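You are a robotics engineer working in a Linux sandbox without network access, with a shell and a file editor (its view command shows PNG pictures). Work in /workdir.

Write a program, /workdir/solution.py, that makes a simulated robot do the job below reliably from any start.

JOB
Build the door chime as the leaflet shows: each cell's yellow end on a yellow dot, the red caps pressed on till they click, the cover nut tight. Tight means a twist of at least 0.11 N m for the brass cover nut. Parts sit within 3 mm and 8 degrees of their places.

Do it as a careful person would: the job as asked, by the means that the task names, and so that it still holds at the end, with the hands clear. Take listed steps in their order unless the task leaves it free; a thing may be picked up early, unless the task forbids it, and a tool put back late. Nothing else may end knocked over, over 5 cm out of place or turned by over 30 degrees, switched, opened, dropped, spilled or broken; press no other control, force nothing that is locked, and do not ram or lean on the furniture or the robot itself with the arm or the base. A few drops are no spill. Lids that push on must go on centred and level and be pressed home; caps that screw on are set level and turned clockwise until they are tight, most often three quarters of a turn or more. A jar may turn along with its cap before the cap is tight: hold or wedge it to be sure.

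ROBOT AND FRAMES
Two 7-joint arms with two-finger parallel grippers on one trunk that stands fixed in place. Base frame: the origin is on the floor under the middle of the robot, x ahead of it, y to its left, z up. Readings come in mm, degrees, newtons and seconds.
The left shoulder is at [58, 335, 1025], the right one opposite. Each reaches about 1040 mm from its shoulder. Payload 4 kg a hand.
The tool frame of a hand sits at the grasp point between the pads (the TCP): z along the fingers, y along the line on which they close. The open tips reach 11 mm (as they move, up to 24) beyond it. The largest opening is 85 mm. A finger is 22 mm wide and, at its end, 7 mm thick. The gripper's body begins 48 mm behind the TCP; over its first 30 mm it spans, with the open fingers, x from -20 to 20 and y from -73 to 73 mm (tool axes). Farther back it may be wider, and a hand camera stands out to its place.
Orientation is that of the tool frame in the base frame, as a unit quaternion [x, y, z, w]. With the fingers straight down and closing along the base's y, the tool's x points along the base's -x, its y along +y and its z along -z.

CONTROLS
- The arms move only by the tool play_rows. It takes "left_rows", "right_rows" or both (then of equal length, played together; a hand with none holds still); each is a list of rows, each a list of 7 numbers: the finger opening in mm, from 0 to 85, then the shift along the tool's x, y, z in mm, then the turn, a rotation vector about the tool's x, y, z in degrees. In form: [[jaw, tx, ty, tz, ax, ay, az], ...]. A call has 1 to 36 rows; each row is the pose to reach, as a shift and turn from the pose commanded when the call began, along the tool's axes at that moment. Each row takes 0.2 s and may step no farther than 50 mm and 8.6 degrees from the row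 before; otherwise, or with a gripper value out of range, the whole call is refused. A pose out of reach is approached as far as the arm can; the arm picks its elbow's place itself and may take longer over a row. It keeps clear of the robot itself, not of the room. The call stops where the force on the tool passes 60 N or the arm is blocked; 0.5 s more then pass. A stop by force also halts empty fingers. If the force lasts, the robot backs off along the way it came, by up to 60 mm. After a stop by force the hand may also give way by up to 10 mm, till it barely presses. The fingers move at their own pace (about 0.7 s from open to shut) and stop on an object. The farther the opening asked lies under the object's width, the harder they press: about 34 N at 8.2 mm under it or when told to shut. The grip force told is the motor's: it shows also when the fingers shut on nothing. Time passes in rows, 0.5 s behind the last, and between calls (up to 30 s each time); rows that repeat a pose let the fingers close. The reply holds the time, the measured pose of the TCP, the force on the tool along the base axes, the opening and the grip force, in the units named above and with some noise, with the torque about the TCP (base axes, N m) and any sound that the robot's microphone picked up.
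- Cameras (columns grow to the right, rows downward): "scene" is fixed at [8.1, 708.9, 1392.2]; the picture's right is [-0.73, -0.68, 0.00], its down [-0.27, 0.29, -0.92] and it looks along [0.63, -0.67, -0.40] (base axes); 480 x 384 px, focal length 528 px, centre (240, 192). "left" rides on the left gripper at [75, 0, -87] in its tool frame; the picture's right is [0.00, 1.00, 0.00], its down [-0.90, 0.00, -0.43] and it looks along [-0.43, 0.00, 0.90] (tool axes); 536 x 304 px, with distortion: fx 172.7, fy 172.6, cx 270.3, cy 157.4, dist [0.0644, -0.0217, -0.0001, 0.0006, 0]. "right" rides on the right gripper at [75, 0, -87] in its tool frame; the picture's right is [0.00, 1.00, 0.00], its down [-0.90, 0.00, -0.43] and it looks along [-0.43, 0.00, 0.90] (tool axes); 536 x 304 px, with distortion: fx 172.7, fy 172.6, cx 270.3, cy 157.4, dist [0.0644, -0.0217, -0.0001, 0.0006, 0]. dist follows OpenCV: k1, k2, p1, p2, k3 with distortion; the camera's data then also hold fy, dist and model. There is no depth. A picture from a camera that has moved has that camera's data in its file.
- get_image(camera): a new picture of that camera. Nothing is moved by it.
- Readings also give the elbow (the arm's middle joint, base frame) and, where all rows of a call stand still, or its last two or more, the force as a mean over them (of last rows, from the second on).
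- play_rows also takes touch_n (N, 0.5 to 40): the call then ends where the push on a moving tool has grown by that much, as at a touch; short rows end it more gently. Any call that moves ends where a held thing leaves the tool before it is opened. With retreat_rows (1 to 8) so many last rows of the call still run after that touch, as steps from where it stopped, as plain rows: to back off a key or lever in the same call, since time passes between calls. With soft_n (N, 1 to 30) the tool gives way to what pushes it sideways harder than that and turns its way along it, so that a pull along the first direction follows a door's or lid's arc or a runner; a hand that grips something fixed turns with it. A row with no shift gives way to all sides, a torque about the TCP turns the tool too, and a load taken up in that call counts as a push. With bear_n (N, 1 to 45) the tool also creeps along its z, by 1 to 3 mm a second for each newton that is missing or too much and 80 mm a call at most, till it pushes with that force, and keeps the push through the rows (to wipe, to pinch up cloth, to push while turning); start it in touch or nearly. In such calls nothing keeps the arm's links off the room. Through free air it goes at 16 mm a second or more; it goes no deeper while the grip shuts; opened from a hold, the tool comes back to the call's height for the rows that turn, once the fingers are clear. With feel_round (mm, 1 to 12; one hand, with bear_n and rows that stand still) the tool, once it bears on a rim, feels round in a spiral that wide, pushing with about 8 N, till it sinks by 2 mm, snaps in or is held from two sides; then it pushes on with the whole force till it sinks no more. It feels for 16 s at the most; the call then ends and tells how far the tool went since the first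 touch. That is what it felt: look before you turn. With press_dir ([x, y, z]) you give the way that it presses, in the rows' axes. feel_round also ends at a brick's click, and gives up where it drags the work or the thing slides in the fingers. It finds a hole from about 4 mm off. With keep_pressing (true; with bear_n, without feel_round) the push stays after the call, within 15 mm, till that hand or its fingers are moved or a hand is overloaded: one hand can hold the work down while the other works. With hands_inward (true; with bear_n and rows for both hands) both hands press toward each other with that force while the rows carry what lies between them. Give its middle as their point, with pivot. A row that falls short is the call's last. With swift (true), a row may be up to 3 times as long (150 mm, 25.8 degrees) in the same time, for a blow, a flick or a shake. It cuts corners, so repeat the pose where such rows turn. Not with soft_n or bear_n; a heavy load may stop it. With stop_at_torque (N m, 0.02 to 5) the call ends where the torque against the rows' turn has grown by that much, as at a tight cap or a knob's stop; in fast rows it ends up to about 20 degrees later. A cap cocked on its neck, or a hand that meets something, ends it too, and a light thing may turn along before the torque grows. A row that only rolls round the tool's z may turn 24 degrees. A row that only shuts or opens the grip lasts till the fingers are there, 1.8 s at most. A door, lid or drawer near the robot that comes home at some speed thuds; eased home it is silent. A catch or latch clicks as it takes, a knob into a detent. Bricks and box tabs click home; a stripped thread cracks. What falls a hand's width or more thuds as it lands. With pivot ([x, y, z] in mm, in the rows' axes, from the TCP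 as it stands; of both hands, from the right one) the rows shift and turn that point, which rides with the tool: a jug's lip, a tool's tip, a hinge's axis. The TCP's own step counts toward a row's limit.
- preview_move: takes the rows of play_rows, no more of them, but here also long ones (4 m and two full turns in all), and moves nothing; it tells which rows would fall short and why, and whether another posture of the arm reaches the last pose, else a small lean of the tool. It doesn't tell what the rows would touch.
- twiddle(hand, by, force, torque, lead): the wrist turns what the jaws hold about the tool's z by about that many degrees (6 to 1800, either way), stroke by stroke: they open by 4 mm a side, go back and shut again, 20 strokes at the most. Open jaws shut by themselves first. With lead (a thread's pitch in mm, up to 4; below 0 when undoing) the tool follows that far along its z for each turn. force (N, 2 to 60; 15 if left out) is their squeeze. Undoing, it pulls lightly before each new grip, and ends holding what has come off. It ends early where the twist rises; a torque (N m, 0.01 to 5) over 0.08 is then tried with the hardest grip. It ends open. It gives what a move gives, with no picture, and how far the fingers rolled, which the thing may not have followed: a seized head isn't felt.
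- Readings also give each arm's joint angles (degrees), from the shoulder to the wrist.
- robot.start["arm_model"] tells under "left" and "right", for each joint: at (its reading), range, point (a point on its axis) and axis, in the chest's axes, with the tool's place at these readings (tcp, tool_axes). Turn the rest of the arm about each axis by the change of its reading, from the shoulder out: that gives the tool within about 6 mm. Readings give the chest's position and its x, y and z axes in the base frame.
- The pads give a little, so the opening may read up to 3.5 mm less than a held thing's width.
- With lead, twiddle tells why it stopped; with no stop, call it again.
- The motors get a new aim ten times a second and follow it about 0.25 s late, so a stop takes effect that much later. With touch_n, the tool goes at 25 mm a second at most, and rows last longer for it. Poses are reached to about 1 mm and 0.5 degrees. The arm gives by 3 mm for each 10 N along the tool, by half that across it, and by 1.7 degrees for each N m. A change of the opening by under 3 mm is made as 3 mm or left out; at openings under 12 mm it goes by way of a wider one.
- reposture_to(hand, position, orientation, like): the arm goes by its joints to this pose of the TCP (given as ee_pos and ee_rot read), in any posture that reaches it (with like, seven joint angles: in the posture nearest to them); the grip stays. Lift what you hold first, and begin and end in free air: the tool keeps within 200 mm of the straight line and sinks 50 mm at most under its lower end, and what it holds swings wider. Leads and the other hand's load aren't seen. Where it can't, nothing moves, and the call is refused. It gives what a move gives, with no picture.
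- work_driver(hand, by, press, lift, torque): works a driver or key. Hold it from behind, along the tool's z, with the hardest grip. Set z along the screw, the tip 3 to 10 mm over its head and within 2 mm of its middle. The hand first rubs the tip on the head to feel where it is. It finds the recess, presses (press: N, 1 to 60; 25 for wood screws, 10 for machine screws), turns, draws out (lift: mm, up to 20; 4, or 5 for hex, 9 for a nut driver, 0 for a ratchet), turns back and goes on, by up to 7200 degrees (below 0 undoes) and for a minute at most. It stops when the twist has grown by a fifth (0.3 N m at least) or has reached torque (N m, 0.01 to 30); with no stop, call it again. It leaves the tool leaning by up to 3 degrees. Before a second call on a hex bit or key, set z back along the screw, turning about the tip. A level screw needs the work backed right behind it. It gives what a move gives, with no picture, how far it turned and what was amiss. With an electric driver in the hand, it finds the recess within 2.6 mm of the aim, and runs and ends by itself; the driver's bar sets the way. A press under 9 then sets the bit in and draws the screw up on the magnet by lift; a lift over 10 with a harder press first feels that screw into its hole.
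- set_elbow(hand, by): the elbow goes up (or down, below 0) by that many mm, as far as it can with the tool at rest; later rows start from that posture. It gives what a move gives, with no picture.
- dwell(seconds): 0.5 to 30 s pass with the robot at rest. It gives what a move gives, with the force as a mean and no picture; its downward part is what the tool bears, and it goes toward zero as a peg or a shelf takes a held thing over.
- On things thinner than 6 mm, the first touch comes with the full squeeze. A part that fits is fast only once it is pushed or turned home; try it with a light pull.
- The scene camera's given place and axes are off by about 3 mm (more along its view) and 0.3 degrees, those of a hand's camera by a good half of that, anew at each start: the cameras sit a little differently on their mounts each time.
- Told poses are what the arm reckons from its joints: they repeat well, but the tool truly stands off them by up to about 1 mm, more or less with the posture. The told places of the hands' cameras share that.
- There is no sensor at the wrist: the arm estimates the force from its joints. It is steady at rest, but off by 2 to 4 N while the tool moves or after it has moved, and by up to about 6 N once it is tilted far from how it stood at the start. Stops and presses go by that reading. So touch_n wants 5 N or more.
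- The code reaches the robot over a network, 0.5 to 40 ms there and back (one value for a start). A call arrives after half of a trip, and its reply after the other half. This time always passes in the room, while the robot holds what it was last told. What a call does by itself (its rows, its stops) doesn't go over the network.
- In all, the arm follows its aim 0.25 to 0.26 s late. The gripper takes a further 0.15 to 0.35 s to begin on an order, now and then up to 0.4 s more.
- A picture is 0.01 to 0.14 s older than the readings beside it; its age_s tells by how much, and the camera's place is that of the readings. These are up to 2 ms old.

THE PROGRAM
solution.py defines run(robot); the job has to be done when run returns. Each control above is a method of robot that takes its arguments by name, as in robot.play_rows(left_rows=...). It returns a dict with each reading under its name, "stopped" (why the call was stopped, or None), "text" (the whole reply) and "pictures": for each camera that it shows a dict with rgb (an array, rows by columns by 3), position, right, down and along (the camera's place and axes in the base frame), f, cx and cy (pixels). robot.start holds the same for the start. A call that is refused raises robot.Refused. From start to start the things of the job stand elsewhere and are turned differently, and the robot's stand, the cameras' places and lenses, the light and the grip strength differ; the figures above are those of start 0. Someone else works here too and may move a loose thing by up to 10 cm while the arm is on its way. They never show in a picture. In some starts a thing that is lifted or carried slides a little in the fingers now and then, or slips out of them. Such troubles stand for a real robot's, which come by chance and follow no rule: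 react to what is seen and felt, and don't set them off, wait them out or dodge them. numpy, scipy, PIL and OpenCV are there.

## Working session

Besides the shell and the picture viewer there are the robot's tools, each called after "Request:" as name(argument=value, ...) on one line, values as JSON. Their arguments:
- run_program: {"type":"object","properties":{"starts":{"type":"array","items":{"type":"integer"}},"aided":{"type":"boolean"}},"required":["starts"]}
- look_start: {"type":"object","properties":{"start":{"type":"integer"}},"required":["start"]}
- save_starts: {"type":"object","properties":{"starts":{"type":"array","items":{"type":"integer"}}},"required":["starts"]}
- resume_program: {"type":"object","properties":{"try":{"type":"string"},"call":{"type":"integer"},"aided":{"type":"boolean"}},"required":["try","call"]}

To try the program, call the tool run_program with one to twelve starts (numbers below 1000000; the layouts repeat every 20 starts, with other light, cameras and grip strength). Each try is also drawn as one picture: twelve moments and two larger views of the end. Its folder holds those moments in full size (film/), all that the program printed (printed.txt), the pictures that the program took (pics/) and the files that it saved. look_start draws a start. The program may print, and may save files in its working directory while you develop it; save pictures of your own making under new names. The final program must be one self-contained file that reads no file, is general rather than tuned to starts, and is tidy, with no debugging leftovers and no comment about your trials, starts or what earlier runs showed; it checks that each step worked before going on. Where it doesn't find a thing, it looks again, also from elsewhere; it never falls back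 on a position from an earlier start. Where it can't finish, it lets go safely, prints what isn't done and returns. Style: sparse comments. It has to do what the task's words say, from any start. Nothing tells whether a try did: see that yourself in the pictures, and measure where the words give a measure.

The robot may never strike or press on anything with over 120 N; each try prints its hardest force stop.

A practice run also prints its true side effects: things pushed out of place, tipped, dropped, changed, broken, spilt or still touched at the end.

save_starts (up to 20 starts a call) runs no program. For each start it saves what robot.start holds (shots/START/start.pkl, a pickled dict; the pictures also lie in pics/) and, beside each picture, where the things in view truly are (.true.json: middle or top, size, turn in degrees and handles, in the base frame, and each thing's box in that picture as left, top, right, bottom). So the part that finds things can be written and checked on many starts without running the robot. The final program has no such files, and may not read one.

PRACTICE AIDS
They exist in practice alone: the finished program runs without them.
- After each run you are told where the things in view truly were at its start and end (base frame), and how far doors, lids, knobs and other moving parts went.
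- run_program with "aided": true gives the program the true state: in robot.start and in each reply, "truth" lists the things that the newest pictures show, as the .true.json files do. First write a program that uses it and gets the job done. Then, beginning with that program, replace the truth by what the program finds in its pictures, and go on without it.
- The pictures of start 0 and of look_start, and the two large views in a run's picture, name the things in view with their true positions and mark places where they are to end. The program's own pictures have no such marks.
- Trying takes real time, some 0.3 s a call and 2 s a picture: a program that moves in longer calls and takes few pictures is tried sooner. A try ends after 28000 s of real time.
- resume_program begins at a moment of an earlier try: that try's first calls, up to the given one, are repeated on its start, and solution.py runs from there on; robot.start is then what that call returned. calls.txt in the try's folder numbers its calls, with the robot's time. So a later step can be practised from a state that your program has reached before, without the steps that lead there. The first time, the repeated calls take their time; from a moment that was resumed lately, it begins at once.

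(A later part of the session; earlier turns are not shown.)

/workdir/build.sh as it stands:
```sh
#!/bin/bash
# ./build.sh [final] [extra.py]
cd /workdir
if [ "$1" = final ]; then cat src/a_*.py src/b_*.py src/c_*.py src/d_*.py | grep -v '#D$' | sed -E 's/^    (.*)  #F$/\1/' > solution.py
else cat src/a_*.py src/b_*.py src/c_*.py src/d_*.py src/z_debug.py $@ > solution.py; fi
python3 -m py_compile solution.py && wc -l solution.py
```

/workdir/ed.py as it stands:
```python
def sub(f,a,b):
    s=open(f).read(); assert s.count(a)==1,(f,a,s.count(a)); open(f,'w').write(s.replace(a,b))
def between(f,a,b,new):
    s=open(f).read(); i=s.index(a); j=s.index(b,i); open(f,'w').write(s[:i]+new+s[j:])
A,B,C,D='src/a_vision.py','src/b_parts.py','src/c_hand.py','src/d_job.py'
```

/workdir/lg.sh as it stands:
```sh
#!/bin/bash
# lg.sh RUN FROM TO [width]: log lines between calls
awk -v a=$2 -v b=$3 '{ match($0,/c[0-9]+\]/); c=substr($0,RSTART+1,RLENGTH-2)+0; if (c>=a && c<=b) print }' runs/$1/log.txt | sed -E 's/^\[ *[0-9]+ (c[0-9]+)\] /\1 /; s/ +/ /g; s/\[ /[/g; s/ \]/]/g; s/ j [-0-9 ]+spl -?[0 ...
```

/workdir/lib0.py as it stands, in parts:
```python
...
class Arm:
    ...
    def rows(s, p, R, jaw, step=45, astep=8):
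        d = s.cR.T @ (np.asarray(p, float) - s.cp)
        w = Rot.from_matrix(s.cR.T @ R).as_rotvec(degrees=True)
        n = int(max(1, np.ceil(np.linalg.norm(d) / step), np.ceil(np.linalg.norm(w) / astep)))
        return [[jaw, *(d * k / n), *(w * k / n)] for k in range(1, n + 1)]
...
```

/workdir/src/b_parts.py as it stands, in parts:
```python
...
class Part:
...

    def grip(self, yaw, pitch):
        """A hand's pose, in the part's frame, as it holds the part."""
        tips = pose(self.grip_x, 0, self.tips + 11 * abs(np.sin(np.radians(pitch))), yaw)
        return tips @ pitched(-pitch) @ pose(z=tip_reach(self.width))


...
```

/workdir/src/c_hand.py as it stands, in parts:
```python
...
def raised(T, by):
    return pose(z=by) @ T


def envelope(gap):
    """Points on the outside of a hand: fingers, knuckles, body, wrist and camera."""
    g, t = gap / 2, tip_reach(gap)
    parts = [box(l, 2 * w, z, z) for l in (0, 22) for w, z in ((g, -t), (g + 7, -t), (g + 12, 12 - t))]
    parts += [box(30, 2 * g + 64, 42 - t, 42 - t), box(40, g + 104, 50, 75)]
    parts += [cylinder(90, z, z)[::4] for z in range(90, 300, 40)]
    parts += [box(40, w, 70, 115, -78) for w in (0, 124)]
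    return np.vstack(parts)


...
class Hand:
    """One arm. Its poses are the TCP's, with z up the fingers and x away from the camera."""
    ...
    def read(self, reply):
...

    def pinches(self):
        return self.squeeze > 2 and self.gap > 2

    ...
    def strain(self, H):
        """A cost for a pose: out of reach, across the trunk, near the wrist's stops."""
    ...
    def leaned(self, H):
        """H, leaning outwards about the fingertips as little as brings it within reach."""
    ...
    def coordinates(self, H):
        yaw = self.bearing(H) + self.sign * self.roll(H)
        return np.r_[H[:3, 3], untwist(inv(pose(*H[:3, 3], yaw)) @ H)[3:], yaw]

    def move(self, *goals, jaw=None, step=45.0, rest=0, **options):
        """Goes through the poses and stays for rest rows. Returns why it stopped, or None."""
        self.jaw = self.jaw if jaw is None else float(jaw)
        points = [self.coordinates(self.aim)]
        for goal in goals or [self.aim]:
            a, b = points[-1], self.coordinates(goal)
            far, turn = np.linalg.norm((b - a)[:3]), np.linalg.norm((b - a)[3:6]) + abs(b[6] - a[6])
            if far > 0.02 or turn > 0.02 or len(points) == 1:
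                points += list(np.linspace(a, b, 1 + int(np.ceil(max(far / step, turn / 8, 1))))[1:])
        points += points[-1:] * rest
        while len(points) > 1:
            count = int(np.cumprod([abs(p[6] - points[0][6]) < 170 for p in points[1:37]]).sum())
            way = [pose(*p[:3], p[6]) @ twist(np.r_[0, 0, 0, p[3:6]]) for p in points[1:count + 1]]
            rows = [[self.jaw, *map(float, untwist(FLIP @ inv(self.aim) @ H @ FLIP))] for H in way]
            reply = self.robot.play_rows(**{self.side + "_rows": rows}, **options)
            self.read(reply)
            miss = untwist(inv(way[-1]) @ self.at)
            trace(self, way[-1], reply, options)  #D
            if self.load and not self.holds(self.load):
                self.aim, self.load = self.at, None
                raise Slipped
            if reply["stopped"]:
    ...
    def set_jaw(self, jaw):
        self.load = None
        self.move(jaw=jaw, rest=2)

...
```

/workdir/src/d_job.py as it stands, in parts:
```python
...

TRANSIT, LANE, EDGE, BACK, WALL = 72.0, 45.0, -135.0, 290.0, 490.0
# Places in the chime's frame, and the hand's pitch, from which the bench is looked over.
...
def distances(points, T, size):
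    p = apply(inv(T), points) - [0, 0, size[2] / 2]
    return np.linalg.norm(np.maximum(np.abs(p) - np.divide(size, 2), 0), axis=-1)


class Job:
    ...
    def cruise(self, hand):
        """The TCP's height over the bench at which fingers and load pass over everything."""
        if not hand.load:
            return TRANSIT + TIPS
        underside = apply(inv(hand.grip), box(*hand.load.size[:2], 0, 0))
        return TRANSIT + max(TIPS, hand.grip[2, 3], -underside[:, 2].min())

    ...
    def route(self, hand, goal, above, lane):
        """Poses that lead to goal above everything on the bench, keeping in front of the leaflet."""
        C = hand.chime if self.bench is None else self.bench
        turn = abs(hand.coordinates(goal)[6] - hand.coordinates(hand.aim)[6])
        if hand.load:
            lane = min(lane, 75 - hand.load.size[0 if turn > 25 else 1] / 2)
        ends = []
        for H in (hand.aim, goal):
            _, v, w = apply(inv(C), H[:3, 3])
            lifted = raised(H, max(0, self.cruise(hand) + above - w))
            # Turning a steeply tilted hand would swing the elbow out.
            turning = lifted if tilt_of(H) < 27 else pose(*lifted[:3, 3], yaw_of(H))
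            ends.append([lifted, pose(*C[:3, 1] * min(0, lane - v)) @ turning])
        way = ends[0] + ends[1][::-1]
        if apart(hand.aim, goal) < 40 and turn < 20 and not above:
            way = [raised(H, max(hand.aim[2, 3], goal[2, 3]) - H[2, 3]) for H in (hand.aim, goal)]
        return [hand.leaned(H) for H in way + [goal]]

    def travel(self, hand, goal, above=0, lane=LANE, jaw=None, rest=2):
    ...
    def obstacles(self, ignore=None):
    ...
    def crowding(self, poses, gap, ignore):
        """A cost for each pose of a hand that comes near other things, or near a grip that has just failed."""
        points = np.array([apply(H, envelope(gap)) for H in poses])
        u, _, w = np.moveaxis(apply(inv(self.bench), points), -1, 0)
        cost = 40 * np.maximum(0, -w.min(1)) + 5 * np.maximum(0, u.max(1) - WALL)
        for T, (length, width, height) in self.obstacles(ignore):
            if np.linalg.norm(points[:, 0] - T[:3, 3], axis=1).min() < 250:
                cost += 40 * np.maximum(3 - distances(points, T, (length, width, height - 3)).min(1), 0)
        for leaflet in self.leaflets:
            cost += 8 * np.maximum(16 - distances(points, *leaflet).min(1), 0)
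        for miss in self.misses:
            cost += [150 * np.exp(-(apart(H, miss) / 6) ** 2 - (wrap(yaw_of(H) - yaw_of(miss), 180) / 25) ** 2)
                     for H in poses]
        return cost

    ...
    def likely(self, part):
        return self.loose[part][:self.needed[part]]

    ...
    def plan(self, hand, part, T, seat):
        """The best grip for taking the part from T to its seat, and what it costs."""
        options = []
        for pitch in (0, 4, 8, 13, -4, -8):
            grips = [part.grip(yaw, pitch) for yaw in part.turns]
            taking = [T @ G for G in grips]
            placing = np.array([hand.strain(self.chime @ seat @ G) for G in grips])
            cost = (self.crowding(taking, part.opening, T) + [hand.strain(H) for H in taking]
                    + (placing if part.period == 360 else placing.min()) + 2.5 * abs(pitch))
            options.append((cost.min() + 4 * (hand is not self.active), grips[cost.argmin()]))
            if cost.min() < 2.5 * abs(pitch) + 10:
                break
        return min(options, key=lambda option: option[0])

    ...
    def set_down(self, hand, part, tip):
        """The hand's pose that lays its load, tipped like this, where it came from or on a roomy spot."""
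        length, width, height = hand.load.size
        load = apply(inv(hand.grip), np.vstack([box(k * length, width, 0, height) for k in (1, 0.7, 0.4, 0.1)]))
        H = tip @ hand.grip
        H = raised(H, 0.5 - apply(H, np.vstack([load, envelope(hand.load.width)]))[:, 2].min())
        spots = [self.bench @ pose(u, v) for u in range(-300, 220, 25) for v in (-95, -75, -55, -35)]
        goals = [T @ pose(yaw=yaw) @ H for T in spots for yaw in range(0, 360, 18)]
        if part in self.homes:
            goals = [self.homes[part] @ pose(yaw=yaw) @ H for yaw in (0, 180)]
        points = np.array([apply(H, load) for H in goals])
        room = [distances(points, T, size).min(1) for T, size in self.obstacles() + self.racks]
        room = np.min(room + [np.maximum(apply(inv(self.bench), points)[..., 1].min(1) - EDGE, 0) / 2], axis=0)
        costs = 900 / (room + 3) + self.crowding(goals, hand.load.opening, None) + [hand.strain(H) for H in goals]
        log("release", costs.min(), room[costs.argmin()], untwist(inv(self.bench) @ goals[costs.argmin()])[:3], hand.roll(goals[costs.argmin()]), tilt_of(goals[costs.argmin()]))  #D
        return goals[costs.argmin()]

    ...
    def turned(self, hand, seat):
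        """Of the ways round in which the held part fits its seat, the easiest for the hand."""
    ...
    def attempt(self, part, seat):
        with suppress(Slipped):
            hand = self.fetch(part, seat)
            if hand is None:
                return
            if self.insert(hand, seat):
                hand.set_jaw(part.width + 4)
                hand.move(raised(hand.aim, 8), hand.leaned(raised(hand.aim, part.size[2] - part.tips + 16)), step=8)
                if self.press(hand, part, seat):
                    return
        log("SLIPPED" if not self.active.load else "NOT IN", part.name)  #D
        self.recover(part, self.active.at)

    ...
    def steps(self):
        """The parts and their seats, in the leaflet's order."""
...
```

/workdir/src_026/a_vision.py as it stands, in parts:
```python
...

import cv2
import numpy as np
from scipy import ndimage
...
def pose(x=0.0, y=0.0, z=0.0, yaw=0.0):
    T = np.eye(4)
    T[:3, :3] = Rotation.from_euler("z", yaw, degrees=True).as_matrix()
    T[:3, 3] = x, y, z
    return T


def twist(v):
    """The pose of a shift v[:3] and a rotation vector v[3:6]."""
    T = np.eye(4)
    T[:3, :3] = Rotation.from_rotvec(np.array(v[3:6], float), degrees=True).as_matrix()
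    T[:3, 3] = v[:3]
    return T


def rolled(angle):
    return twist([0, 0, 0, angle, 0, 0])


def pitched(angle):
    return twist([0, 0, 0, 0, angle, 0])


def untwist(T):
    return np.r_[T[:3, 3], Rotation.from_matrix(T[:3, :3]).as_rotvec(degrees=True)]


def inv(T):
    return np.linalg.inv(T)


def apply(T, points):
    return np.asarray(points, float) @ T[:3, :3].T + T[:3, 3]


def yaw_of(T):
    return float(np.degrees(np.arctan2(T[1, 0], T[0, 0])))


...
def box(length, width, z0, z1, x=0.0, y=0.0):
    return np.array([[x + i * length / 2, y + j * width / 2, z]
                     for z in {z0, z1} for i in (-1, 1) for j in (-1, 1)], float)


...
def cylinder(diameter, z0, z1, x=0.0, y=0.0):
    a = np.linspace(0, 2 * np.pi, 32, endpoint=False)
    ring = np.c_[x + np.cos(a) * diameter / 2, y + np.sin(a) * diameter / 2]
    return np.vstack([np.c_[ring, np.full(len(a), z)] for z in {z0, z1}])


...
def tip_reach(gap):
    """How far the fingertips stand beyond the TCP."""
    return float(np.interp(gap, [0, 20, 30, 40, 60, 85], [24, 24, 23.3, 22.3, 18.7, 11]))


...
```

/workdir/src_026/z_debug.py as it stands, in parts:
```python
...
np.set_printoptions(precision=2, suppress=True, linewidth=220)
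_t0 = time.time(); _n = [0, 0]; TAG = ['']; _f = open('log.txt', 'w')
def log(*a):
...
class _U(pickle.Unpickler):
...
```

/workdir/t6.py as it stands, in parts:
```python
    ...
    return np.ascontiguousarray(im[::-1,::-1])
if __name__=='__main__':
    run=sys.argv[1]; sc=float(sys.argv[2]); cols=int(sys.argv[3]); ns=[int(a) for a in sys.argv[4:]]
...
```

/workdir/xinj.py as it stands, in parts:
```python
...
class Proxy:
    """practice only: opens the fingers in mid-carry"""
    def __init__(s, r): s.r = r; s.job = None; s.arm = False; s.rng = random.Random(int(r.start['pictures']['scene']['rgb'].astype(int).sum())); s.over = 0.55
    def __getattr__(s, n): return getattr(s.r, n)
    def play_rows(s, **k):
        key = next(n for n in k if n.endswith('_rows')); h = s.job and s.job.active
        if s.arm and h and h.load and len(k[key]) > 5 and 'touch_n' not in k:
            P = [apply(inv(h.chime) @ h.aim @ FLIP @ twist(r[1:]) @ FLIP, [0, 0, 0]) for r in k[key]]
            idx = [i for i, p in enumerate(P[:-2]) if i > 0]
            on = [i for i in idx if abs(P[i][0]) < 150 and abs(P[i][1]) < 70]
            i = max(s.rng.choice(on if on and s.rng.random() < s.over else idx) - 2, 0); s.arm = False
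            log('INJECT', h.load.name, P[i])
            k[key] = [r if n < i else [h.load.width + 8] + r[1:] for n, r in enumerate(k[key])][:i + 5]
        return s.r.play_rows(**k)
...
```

View /workdir/mine/o.png

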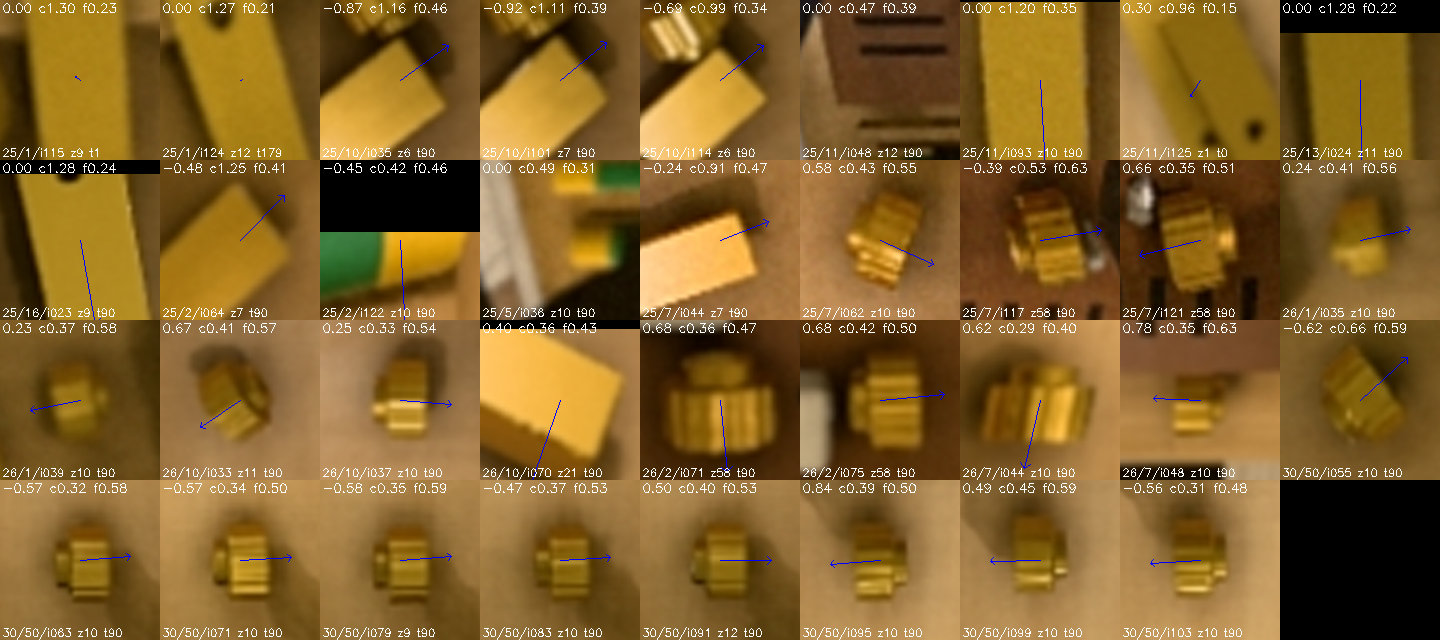

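```bash
cd /workdir && python3 - <<'E'
from ed import *
sub(C,'''    parts += [cylinder(90, z, z)[::4] for z in range(90, 300, 40)]
''','''    parts += [cylinder(90 if z < 300 else 112, z, z)[::4] for z in range(90, 400, 40)]
''')
sub(C,'''    def move(self, *goals, jaw=None, step=45.0, rest=0, **options):
        """Goes through the poses and stays for rest rows. Returns why it stopped, or None."""
        self.jaw = self.jaw if jaw is None else float(jaw)
        points = [self.coordinates(self.aim)]
        for goal in goals or [self.aim]:
            a, b = points[-1], self.coordinates(goal)
            far, turn = np.linalg.norm((b - a)[:3]), np.linalg.norm((b - a)[3:6]) + abs(b[6] - a[6])
            if far > 0.02 or turn > 0.02 or len(points) == 1:
                points += list(np.linspace(a, b, 1 + int(np.ceil(max(far / step, turn / 8, 1))))[1:])
        points += points[-1:] * rest
''','''    def steps(self, start, goals, step):
        """The coordinates of the rows that lead from start through the goals."""
        points = [self.coordinates(start)]
        for goal in goals:
            a, b = points[-1], self.coordinates(goal)
            far, turn = np.linalg.norm((b - a)[:3]), np.linalg.norm((b - a)[3:6]) + abs(b[6] - a[6])
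            if far > 0.02 or turn > 0.02 or len(points) == 1:
                points += list(np.linspace(a, b, 1 + int(np.ceil(max(far / step, turn / 8, 1) - 1e-3)))[1:])
        return points

    def move(self, *goals, jaw=None, step=45.0, rest=0, **options):
        """Goes through the poses and stays for rest rows. Returns why it stopped, or None."""
        self.jaw = self.jaw if jaw is None else float(jaw)
        points = self.steps(self.aim, goals or [self.aim], step)
        points += points[-1:] * rest
''')
sub(C,'''            way = [pose(*p[:3], p[6]) @ twist(np.r_[0, 0, 0, p[3:6]]) for p in points[1:count + 1]]
''','''            way = [posed(p) for p in points[1:count + 1]]
''')
sub(C,'''def envelope(gap):''','''def posed(coordinates):
    return pose(*coordinates[:3], coordinates[6]) @ twist(np.r_[0, 0, 0, coordinates[3:6]])


def envelope(gap):''')
sub(C,'''    def pinches(self):''','''    def outline(self):
        """Points on the load, in the hand's frame."""
        length, width, height = self.load.size
        return apply(inv(self.grip), np.vstack([box(k * length, width, 0, height) for k in (1, 0.7, 0.4, 0.1)]))

    def pinches(self):''')
sub(D,'''        length, width, height = hand.load.size
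        load = apply(inv(hand.grip), np.vstack([box(k * length, width, 0, height) for k in (1, 0.7, 0.4, 0.1)]))
        H = tip @ hand.grip
''','''        load, H = hand.outline(), tip @ hand.grip
''')
sub(D,'''        costs = 900 / (room + 3) + self.crowding(goals, hand.load.opening, None) + [hand.strain(H) for H in goals]
''','''        costs = 900 / (room + 3) + self.crowding(goals, hand.load.opening, None) + [hand.strain(H) for H in goals]
        costs += self.random.uniform(0, 4, len(goals))
''')
sub(D,"-135.0, 290.0, 490.0","-135.0, 306.0, 490.0")
sub(D,'''        u, _, w = np.moveaxis(apply(inv(self.bench), points), -1, 0)
        cost = 40 * np.maximum(0, -w.min(1)) + 5 * np.maximum(0, u.max(1) - WALL)
''','''        u, v, w = np.moveaxis(apply(inv(self.bench), points), -1, 0)
        cost = 40 * np.maximum(0, -w.min(1)) + 8 * np.maximum(0, np.maximum(u - WALL, v - BACK).max(1))
''')
sub(D,'''        return [hand.leaned(H) for H in way + [goal]]
''','''        elif hand.load and hand.load.size[1] < 100:
            way = self.skim(hand, way, above, min(hand.aim[2, 3], goal[2, 3]))
        return [hand.leaned(H) for H in way + [goal]]

    def skim(self, hand, way, above, lowest):
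        """The way, lowered to what is needed to carry the load clear: a part that slips should not fall far."""
        way = [posed(p) for p in hand.steps(way[0], way[1:], 25)]
        points = np.array([apply(H, np.vstack([hand.outline(), envelope(hand.gap)])) for H in way])
        bench = [(self.bench, (2000, 2000, 10)), (self.bench @ pose(-600), (420, 600, 50))]
        boxes, drops = self.obstacles() + self.leaflets + bench, np.zeros(len(way))
        for _ in range(6):
            lowered = points - np.outer(drops, [0, 0, 1])[:, None]
            drops += np.maximum(np.min([distances(lowered, *b).min(1) for b in boxes], axis=0) - 15 - above, 0)
        drops = np.clip(ndimage.minimum_filter1d(drops, 3), 0, [max(H[2, 3] - lowest, 0) for H in way])
        return [raised(H, -drop) for H, drop in zip(way, drops)]
''')
E
cat > t53.py <<'E'
# offline: plan + route from a dumped state
from t6 import *
import io
exec(open('src/z_debug.py').read().replace("open('log.txt', 'w')","sys.stdout").split('_read0')[0])
def log(*a): pass
class R: pass
def state(f):
    left,d,l,r,a,n=_U(io.BytesIO(open(f,'rb').read())).load()
    job=Job.__new__(Job); vars(job).update(d); job.misses=[]
    for s,v in (('left',l),('right',r)):
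        h=Hand.__new__(Hand); vars(h).update(v); setattr(job,s,h)
    job.active=a and getattr(job,a); return job
if __name__=='__main__':
  for f in sorted(glob.glob(f'runs/{sys.argv[1]}/state*.bin'),key=lambda f:int(f.split('state')[1][:-4])):
    job=state(f); part,seat=job.todo[0]
    if not job.loose[part]: continue
    cost,G,hand,T=min(((*job.plan(hand,part,T,seat),hand,T) for T in job.likely(part) for hand in (job.left,job.right)),key=lambda o:o[0])
    job.loose[part]=[P for P in job.loose[part] if P is not T]
    hand.aim=raised(T@G,12); hand.load,hand.grip,hand.gap=part,G,part.width
    S=job.turned(hand,seat); yaw=yaw_of(S@G)
    goal=hand.chime@pose(0,40*np.sin(np.radians(yaw)),max(100,job.cruise(hand)),yaw)
    t=time.time(); way=job.route(hand,goal,0,LANE)
    print(part.name,round(cost),(inv(job.chime)@T)[:2,3].round(),f'{time.time()-t:.2f}s',' '.join('%.0f:%.0f'%tuple((inv(job.chime)@H@inv(G))[[0,2],3]) for H in way[::2]))
E
python3 t53.py 030_start44; python3 - <<'E'
from t53 import *
job=state('runs/030_start46/state255.bin'); part,seat=job.todo[0]
for uv in [(-396,264),(-360,264),(-420,280),(-350,200),(200,280),(400,270)]:
    T=job.chime@pose(*uv); job.loose[part]=[T]
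    cost,G,hand=min(((*job.plan(hand,part,T,seat),hand) for hand in (job.left,job.right)),key=lambda o:o[0]); print(uv,round(cost),hand.side,round(yaw_of(T@G)),(T@G)[:3,2].round(2))
E
```

```text
cell 0 [-312.   27.] 0.03s -312:25 -288:35 -240:35 -192:35 -144:48 -96:50 -48:51 -0:39
cell 6 [-266.   35.] 0.04s -266:25 -254:34 -230:35 -206:35 -182:35 -157:42 -133:51 -109:51 -85:51 -60:50 -36:51 -12:51 0:73
cell 0 [-222.   44.] 0.02s -222:25 -197:35 -148:35 -99:49 -49:51 -0:40
cell 10 [-178.   48.] 0.05s -178:25 -170:25 -155:25 -141:27 -126:47 -111:51 -96:51 -81:51 -67:51 -52:50 -37:50 -22:50 -7:45 0:72
clamp 6 [230. -64.] 0.02s 230:25 207:28 161:60 115:69 69:74 23:74 0:74
coil 3 [223. 106.] 0.03s 223:25 223:31 205:31 167:31 130:31 93:72 56:72 19:70 0:72
grommet 0 [-202.  -38.] 0.02s -202:25 -179:25 -135:51 -90:51 -45:50 0:41
grommet 0 [-168.  -82.] 0.03s -168:25 -150:26 -112:45 -75:50 -37:50 -0:46
grommet 0 [-57. -88.] 0.02s -57:25 -47:51 -28:51 -9:50 0:74
grommet 0 [-150.  -39.] 0.02s -150:25 -129:50 -86:50 -43:50 0:44
long bar 6 [255.  32.] 0.03s 255:27 232:49 185:53 139:72 93:75 46:76 0:74
short bar 6 [245. -18.] 0.03s 245:27 220:45 171:72 122:73 73:76 24:76 -0:78
cap 0 [ 25. -90.] 0.02s 25:25 20:48 12:50 4:50 -0:74
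cap 21 [-283.  -68.] 0.03s -283:25 -261:25 -217:25 -174:25 -130:51 -87:51 -43:53 -0:46
cap 4 [-361.   76.] 0.04s -361:58 -361:58 -313:25 -265:25 -217:25 -169:25 -120:43 -72:55 -24:55 -0:75
cap 43 [-352.  -61.] 0.03s -352:36 -329:37 -282:25 -235:25 -188:25 -141:50 -94:52 -47:55 -0:48
cover 10 [256. 210.] 0.00s 256:72 5:72 5:72
nut 1 [290.  95.] 0.03s 290:25 289:25 265:25 217:25 169:55 121:62 72:62 24:67 0:72
(-396, 264) 134 left 0 [-0.07 -0.    1.  ]
(-360, 264) 139 left 15 [-0.07 -0.02  1.  ]
(-420, 280) 70 left 0 [-0.14 -0.    0.99]
(-350, 200) 129 left 15 [0. 0. 1.]
(200, 280) 37 right 0 [-0.22 -0.    0.97]
(400, 270) 24 right -15 [-0.13  0.04  0.99]
```

```bash
cd /workdir && python3 - <<'E'
from t53 import *
job=state('runs/030_start46/state255.bin'); part,seat=job.todo[0]; h=job.left
print([(untwist(inv(job.bench)@T).round(),s) for T,s in job.leaflets])
T=job.chime@pose(-396,264); job.loose[part]=[T]
for pitch in (0,8,13,-8):
  o=[]
  for yaw in range(0,360,30):
    H=T@part.grip(yaw,pitch); P=apply(H,envelope(part.opening))
    o.append('%d:%d/%d/%d/%d'%(yaw_of(H),h.strain(H),apply(inv(job.bench),P)[:,1].max(),*[distances(P,*l).min() for l in job.leaflets]))
  print(pitch,' '.join(o))
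E
```

```text
[(array([-574.,  154., -131.,  -23.,   -0.,   -0.]), (np.int64(120), 200, 400)), (array([-120.,  154., -131.,  -23.,   -0.,   -0.]), (np.int64(428), 200, 400))]
0 -89:9/324/15/21 -59:10/322/0/19 -29:12/316/11/5 0:25/318/52/3 30:1/316/53/0 60:2/322/67/0 90:3/324/68/0 120:4/365/67/0 150:5/378/53/0 -179:6/360/51/4 -149:7/378/10/6 -119:8/364/0/20
8 -89:9/324/0/37 -59:10/317/0/28 -29:12/299/2/11 0:26/291/52/3 30:1/299/58/0 60:2/317/76/0 90:3/324/85/0 120:4/374/76/0 150:5/394/58/0 -179:6/378/51/4 -149:7/394/1/11 -119:8/373/0/29
13 -89:9/324/0/48 -59:10/313/0/34 -29:12/293/0/14 0:26/280/52/3 30:1/294/62/0 60:2/314/82/0 90:3/324/95/0 120:4/379/82/0 150:28/403/62/0 -179:54/405/51/4 -149:46/403/0/14 -119:8/379/0/34
-8 -89:9/324/29/0 -59:10/343/10/0 -29:12/363/18/0 0:25/372/51/3 30:1/363/46/0 60:2/343/40/0 90:3/324/32/0 120:4/358/38/0 150:5/366/46/0 -179:6/346/51/4 -149:7/366/17/0 -119:8/357/10/0
```

```bash
cd /workdir && python3 - <<'E'
from ed import *
sub(B,'''    def grip(self, yaw, pitch):
        """A hand's pose, in the part's frame, as it holds the part."""
        tips = pose(self.grip_x, 0, self.tips + 11 * abs(np.sin(np.radians(pitch))), yaw)
        return tips @ pitched(-pitch) @ pose(z=tip_reach(self.width))
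''','''    def grip(self, yaw, pitch, roll=0):
        """A hand's pose, in the part's frame, as it holds the part."""
        tips = pose(self.grip_x, 0, self.tips + 11 * np.abs(np.sin(np.radians([pitch, roll]))).sum(), yaw)
        return tips @ pitched(-pitch) @ rolled(roll) @ pose(z=tip_reach(self.width))
''')
sub(D,'''        for pitch in (0, 4, 8, 13, -4, -8):
            grips = [part.grip(yaw, pitch) for yaw in part.turns]
''','''        for roll, pitch in product((0,) if part.period else (0, 7, -7), (0, 4, 8, 13, -4, -8)):
            grips = [part.grip(yaw, pitch, roll) for yaw in part.turns]
            lean = 2.5 * abs(pitch) + 5 * abs(roll)
''')
sub(D,"placing.min()) + 2.5 * abs(pitch))","placing.min()) + lean)")
sub(D,"if cost.min() < 2.5 * abs(pitch) + 10:","if cost.min() < lean + 10:")
sub(D,'''            cost += 8 * np.maximum(16 - distances(points, *leaflet).min(1), 0)
''','''            room = distances(points, *leaflet)
            cost += 8 * np.maximum(16 - room.min(1), 0) + 10 * (room == 0).sum(1)
''')
sub(A,"import cv2\n","from itertools import product\n\nimport cv2\n") if "from itertools" not in open(A).read() else None
E
sed -n 1,22p src/a_vision.py; python3 - <<'E'
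from t53 import *
job=state('runs/030_start46/state255.bin'); part,seat=job.todo[0]
for uv in [(-396,264),(-360,264),(-420,280),(-350,200),(-361,180),(200,280),(400,270)]:
    T=job.chime@pose(*uv); job.loose[part]=[T]; t=time.time()
    cost,G,hand=min(((*job.plan(hand,part,T,seat),hand) for hand in (job.left,job.right)),key=lambda o:o[0]); print(uv,round(cost),hand.side,round(yaw_of(T@G)),(T@G)[:3,2].round(2),round(time.time()-t,1))
E
```

```text
"""Builds the door chime: cells, clamp, coil, grommets, tone bars, caps, cover, nut.

Lengths are in mm, angles in degrees, poses are 4x4 matrices. A part's frame has its
origin in the middle of its underside. The chime's frame is that of its base plate:
x towards the coil's end, y towards the long bar, z up from the bench.
"""
import copy
from contextlib import suppress
from dataclasses import dataclass, replace

from itertools import product

import cv2
import numpy as np
from scipy import ndimage
from scipy.spatial import ConvexHull
from scipy.spatial.transform import Rotation


# ---------------------------------------------------------------- geometry

def pose(x=0.0, y=0.0, z=0.0, yaw=0.0):
(-396, 264) 76 left 0 [-0.07  0.12  0.99] 0.5
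(-360, 264) 160 left -90 [-0.12  0.22  0.97] 0.5
(-420, 280) 70 left 0 [-0.14 -0.    0.99] 0.5
(-350, 200) 150 left -105 [0.06 0.22 0.97] 0.5
(-361, 180) 68 left -90 [-0.    0.22  0.97] 0.5
(200, 280) 37 right 0 [-0.22 -0.    0.97] 0.3
(400, 270) 24 right -15 [-0.13  0.04  0.99] 0.3
```

```bash
cd /workdir && python3 - <<'E'
from ed import *
sub(A,"replace\n\nfrom itertools import product\n","replace\nfrom itertools import product\n")
E
./lg.sh 030_start53 262 306 150 | grep -v "view \|stray" | sed -n '1,26p;31,60p' | sed -E 's/ yaw -?[0-9]+ tilt [0-9.]+//'
```

```text
c262 l at [39.51 -43.52 53.7] err [-0.41 1.37 16.1] F [0.2 0.7 -0.4] gap 13.3 13.1 {tn: 14} row 11 : TOUCH
c262 STALL grommet 0 [-0.41 1.37 14.1] [0.7 -0.2 -0.4]
c263 l at [39.2 -44.82 53.6] err [-0.71 0.07 3.8] F [-1.9 1.2 3.8] gap 13.3 12.7 
c264 l at [39.9 -44.32 42.2] err [-0.01 0.57 4.6] F [-3.3 0.3 11.2] gap 12.9 11.4 {tn: 14} 
c264 STALL grommet 1 [-0.01 0.57 2.6] [0.3 3.3 11.2]
c265 l at [40.1 -44.42 42.] err [0.19 0.47 3.7] F [-2. 0.4 9.5] gap 12.9 11.2 
c266 l at [40.2 -44.42 41.7] err [0.29 0.47 4.1] F [-3.1 -0.8 13.4] gap 12.9 10.8 {tn: 14} 
c266 DOWN grommet 2 [0.29 0.47 2.1] [-0.8 3.1 13.4]
c267 l at [40.4 -44.52 41.5] err [0.2 -0.1 -0.2] F [-2.1 0.4 8.7] gap 12.9 11.3 
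c268 l at [40.3 -44.42 41.5] err [0. 0.05 -0.1] F [0.3 -0.3 -0.6] gap 18.0 0.0 
c269 l at [41.2 -45.62 59.2] err [0.9 -1.18 -6.85] F [0.7 1.2 -2.4] gap 18.0 0.0 
c270 l at [40.7 -45.22 64.6] err [0.7 -0.22 0.6] F [2.7 0.4 0.] gap 13.3 17.3 
c271 l at [40.5 -45.22 62.4] err [0.5 -0.22 21.4] F [2. 0.1 0.5] gap 13.3 17.1 {tn: 8} row 4 : TOUCH
c271 PRESSED grommet 0 14.4 [0.1 -2. 0.5] 0
c272 l at [40.5 -45.32 62.3] err [-0. -0.1 5.9] F [-0. -1.8 8.2] gap 13.3 16.7 
c272 PRESSED grommet 6 14.3 [-1.8 0. 8.2] 0
c273 l at [40.5 -45.32 62.3] err [0. 0. 0.] F [1. -0.2 -0.6] gap 18.4 0.1 
c274 l at [40.6 -45.42 78.4] err [0.1 -0.1 -5.9] F [1.1 0.1 -2.5] gap 18.4 0.1 
c274 NOT HOME 14.3
c274 SLIPPED grommet
c275 l at [40.09 -60.22 104.4] err [-0.5 0.2 0.3] F [0.1 -0. -0.2] gap 85.3 0.3 
c277 l at [56. -45.63 103.6] err [0.4 -0.2 -0.5] F [0.8 -0.4 -0.9] gap 85.3 0.2 
c279 l at [40.12 -30.42 104.1] err [-0.5 0. 0.] F [0.7 0.1 -1.4] gap 85.3 0.0 
c281 l at [25.3 -45.3 104.1] err [-0.3 0.1 0.] F [1.5 0.3 0.2] gap 85.3 0.0 
c282 chime [0.42 0.09 -0.43] 0.81 139 [0.17 0.1 0.08] -0.58
c282 located grommet 0.48 0.93 81 [528.27 -74.5 940.66] 5.0
c285 l at [40.23 -46.11 65.2] err [0.4 -0.7 6.1] F [-0.19 -1.6 10.3] gap 2.4 7.0 
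c285 PRESSED grommet 6 17.2 [-1.6 0.2 10.3] 0
c286 l at [40.22 -45.21 65.5] err [0.4 0.2 6.4] F [0.7 0.6 -1.3] gap 18.4 0.1 
c287 l at [39.12 -44.91 79.7] err [-1.1 0.29 -7.8] F [0.9 0.61 -3.2] gap 18.4 0.1 
c287 NOT HOME 17.2
c287 RETRIEVE grommet 0.0 14 2 1.5 0.0 7.0 0.0 [41.37 -45.45 30.56 0. 0. 90.15]
c288 l at [40.42 -44.4 111.5] err [0.25 0.39 -0.1] F [0.69 1. -0.6] gap 21.1 0.0 
c289 l at [41.12 -45. 87.3] err [0.3 -0.27 0.14] F [-0.21 1.5 -0.4] gap 21.8 0.0 
c290 l at [41.23 -45.3 69.5] err [0.4 -0.57 0.34] F [-0.31 1.2 -0.6] gap 21.1 0.0 
c291 l at [41.32 -44.7 56.3] err [0.5 0.03 -0.36] F [-0.61 2.1 0.4] gap 21.1 0.1 {tn: 7} 
c292 l at [41.22 -44.7 56.4] err [0.15 0.01 -0.08] F [-0.61 2.1 0.5] gap 8.8 0.1 
c293 l at [41.22 -44.7 56.4] err [0.07 0.01 -0.04] F [-0.61 2.2 0.4] gap 22.8 0.0 
c294 l at [41.32 -44.9 86.2] err [0.14 -0.2 -0.22] F [-0.81 1.19 -1.9] gap 22.8 0.1 
c295 l at [41.01 -59.3 104.2] err [-0.4 0.6 0.1] F [1.6 0.71 -0.2] gap 85.3 0.0 
c297 l at [55.82 -44.61 104.2] err [-0.5 0.2 0.1] F [-0.2 0.1 -0.1] gap 85.3 0.1 
c299 l at [41.23 -29.7 104.5] err [-0. 0.2 0.4] F [0.6 0.5 0.6] gap 85.3 0.0 
c301 l at [26.12 -45.1 104.] err [-0.2 -0.1 -0.1] F [1.3 0.61 -0.1] gap 85.3 0.0 
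c302 chime [0.73 1.24 0.58] 0.78 134 [0.16 0.11 0.09] -0.41
c302 located grommet 0.32 0.9 72 [528.97 -75.19 922.47] 0.49
c302 resting 12.97 0.49 0.06 0.21 False 120.02
c303 l at [40.33 -45.25 64.2] err [0.33 -0.25 0.2] F [0.4 -0.3 -0.7] gap 8.5 0.0 
c304 l at [40.23 -45.45 48.4] err [0.23 -0.45 7.4] F [0.2 -0.3 1.3] gap 8.8 0.2 {tn: 8} row 10 : TOUCH
c304 PRESSED grommet 0 0.4 [-0.3 -0.2 1.3] 0
c305 l at [40.23 -45.55 48.3] err [-0. -0.1 5.9] F [-1.01 -1.8 8.6] gap 8.8 0.3 
c305 PRESSED grommet 6 0.3 [-1.8 1. 8.6] 0
c306 l at [40.13 -44.65 64.7] err [-0.1 0.9 -5.6] F [0.4 -0.8 -2.1] gap 8.5 0.1 
c306 STEP long bar
c306 plan long bar right 10.07 [271.11 22.8 12.] [0. 0. 22.5 0. 0. 180.]
```

```bash
cd /workdir && python3 - <<'E'
from ed import *
sub(D,"hand.set_jaw(part.width + 4)","hand.set_jaw(part.width + (4 if part.period else 8))")
sub('xinj.py',"idx = [i for i, p in enumerate(P[:-2]) if i > 0]","o = apply(inv(h.chime), h.origin[:3, 3]); idx = [i for i, p in enumerate(P[:-2]) if i > 0 and np.linalg.norm(p - o) < 210] or [1]")
sub('xinj.py',"s.over = 0.55","s.over = 0.0")
E
./build.sh xinj.py
```

```text
1704 solution.py
```

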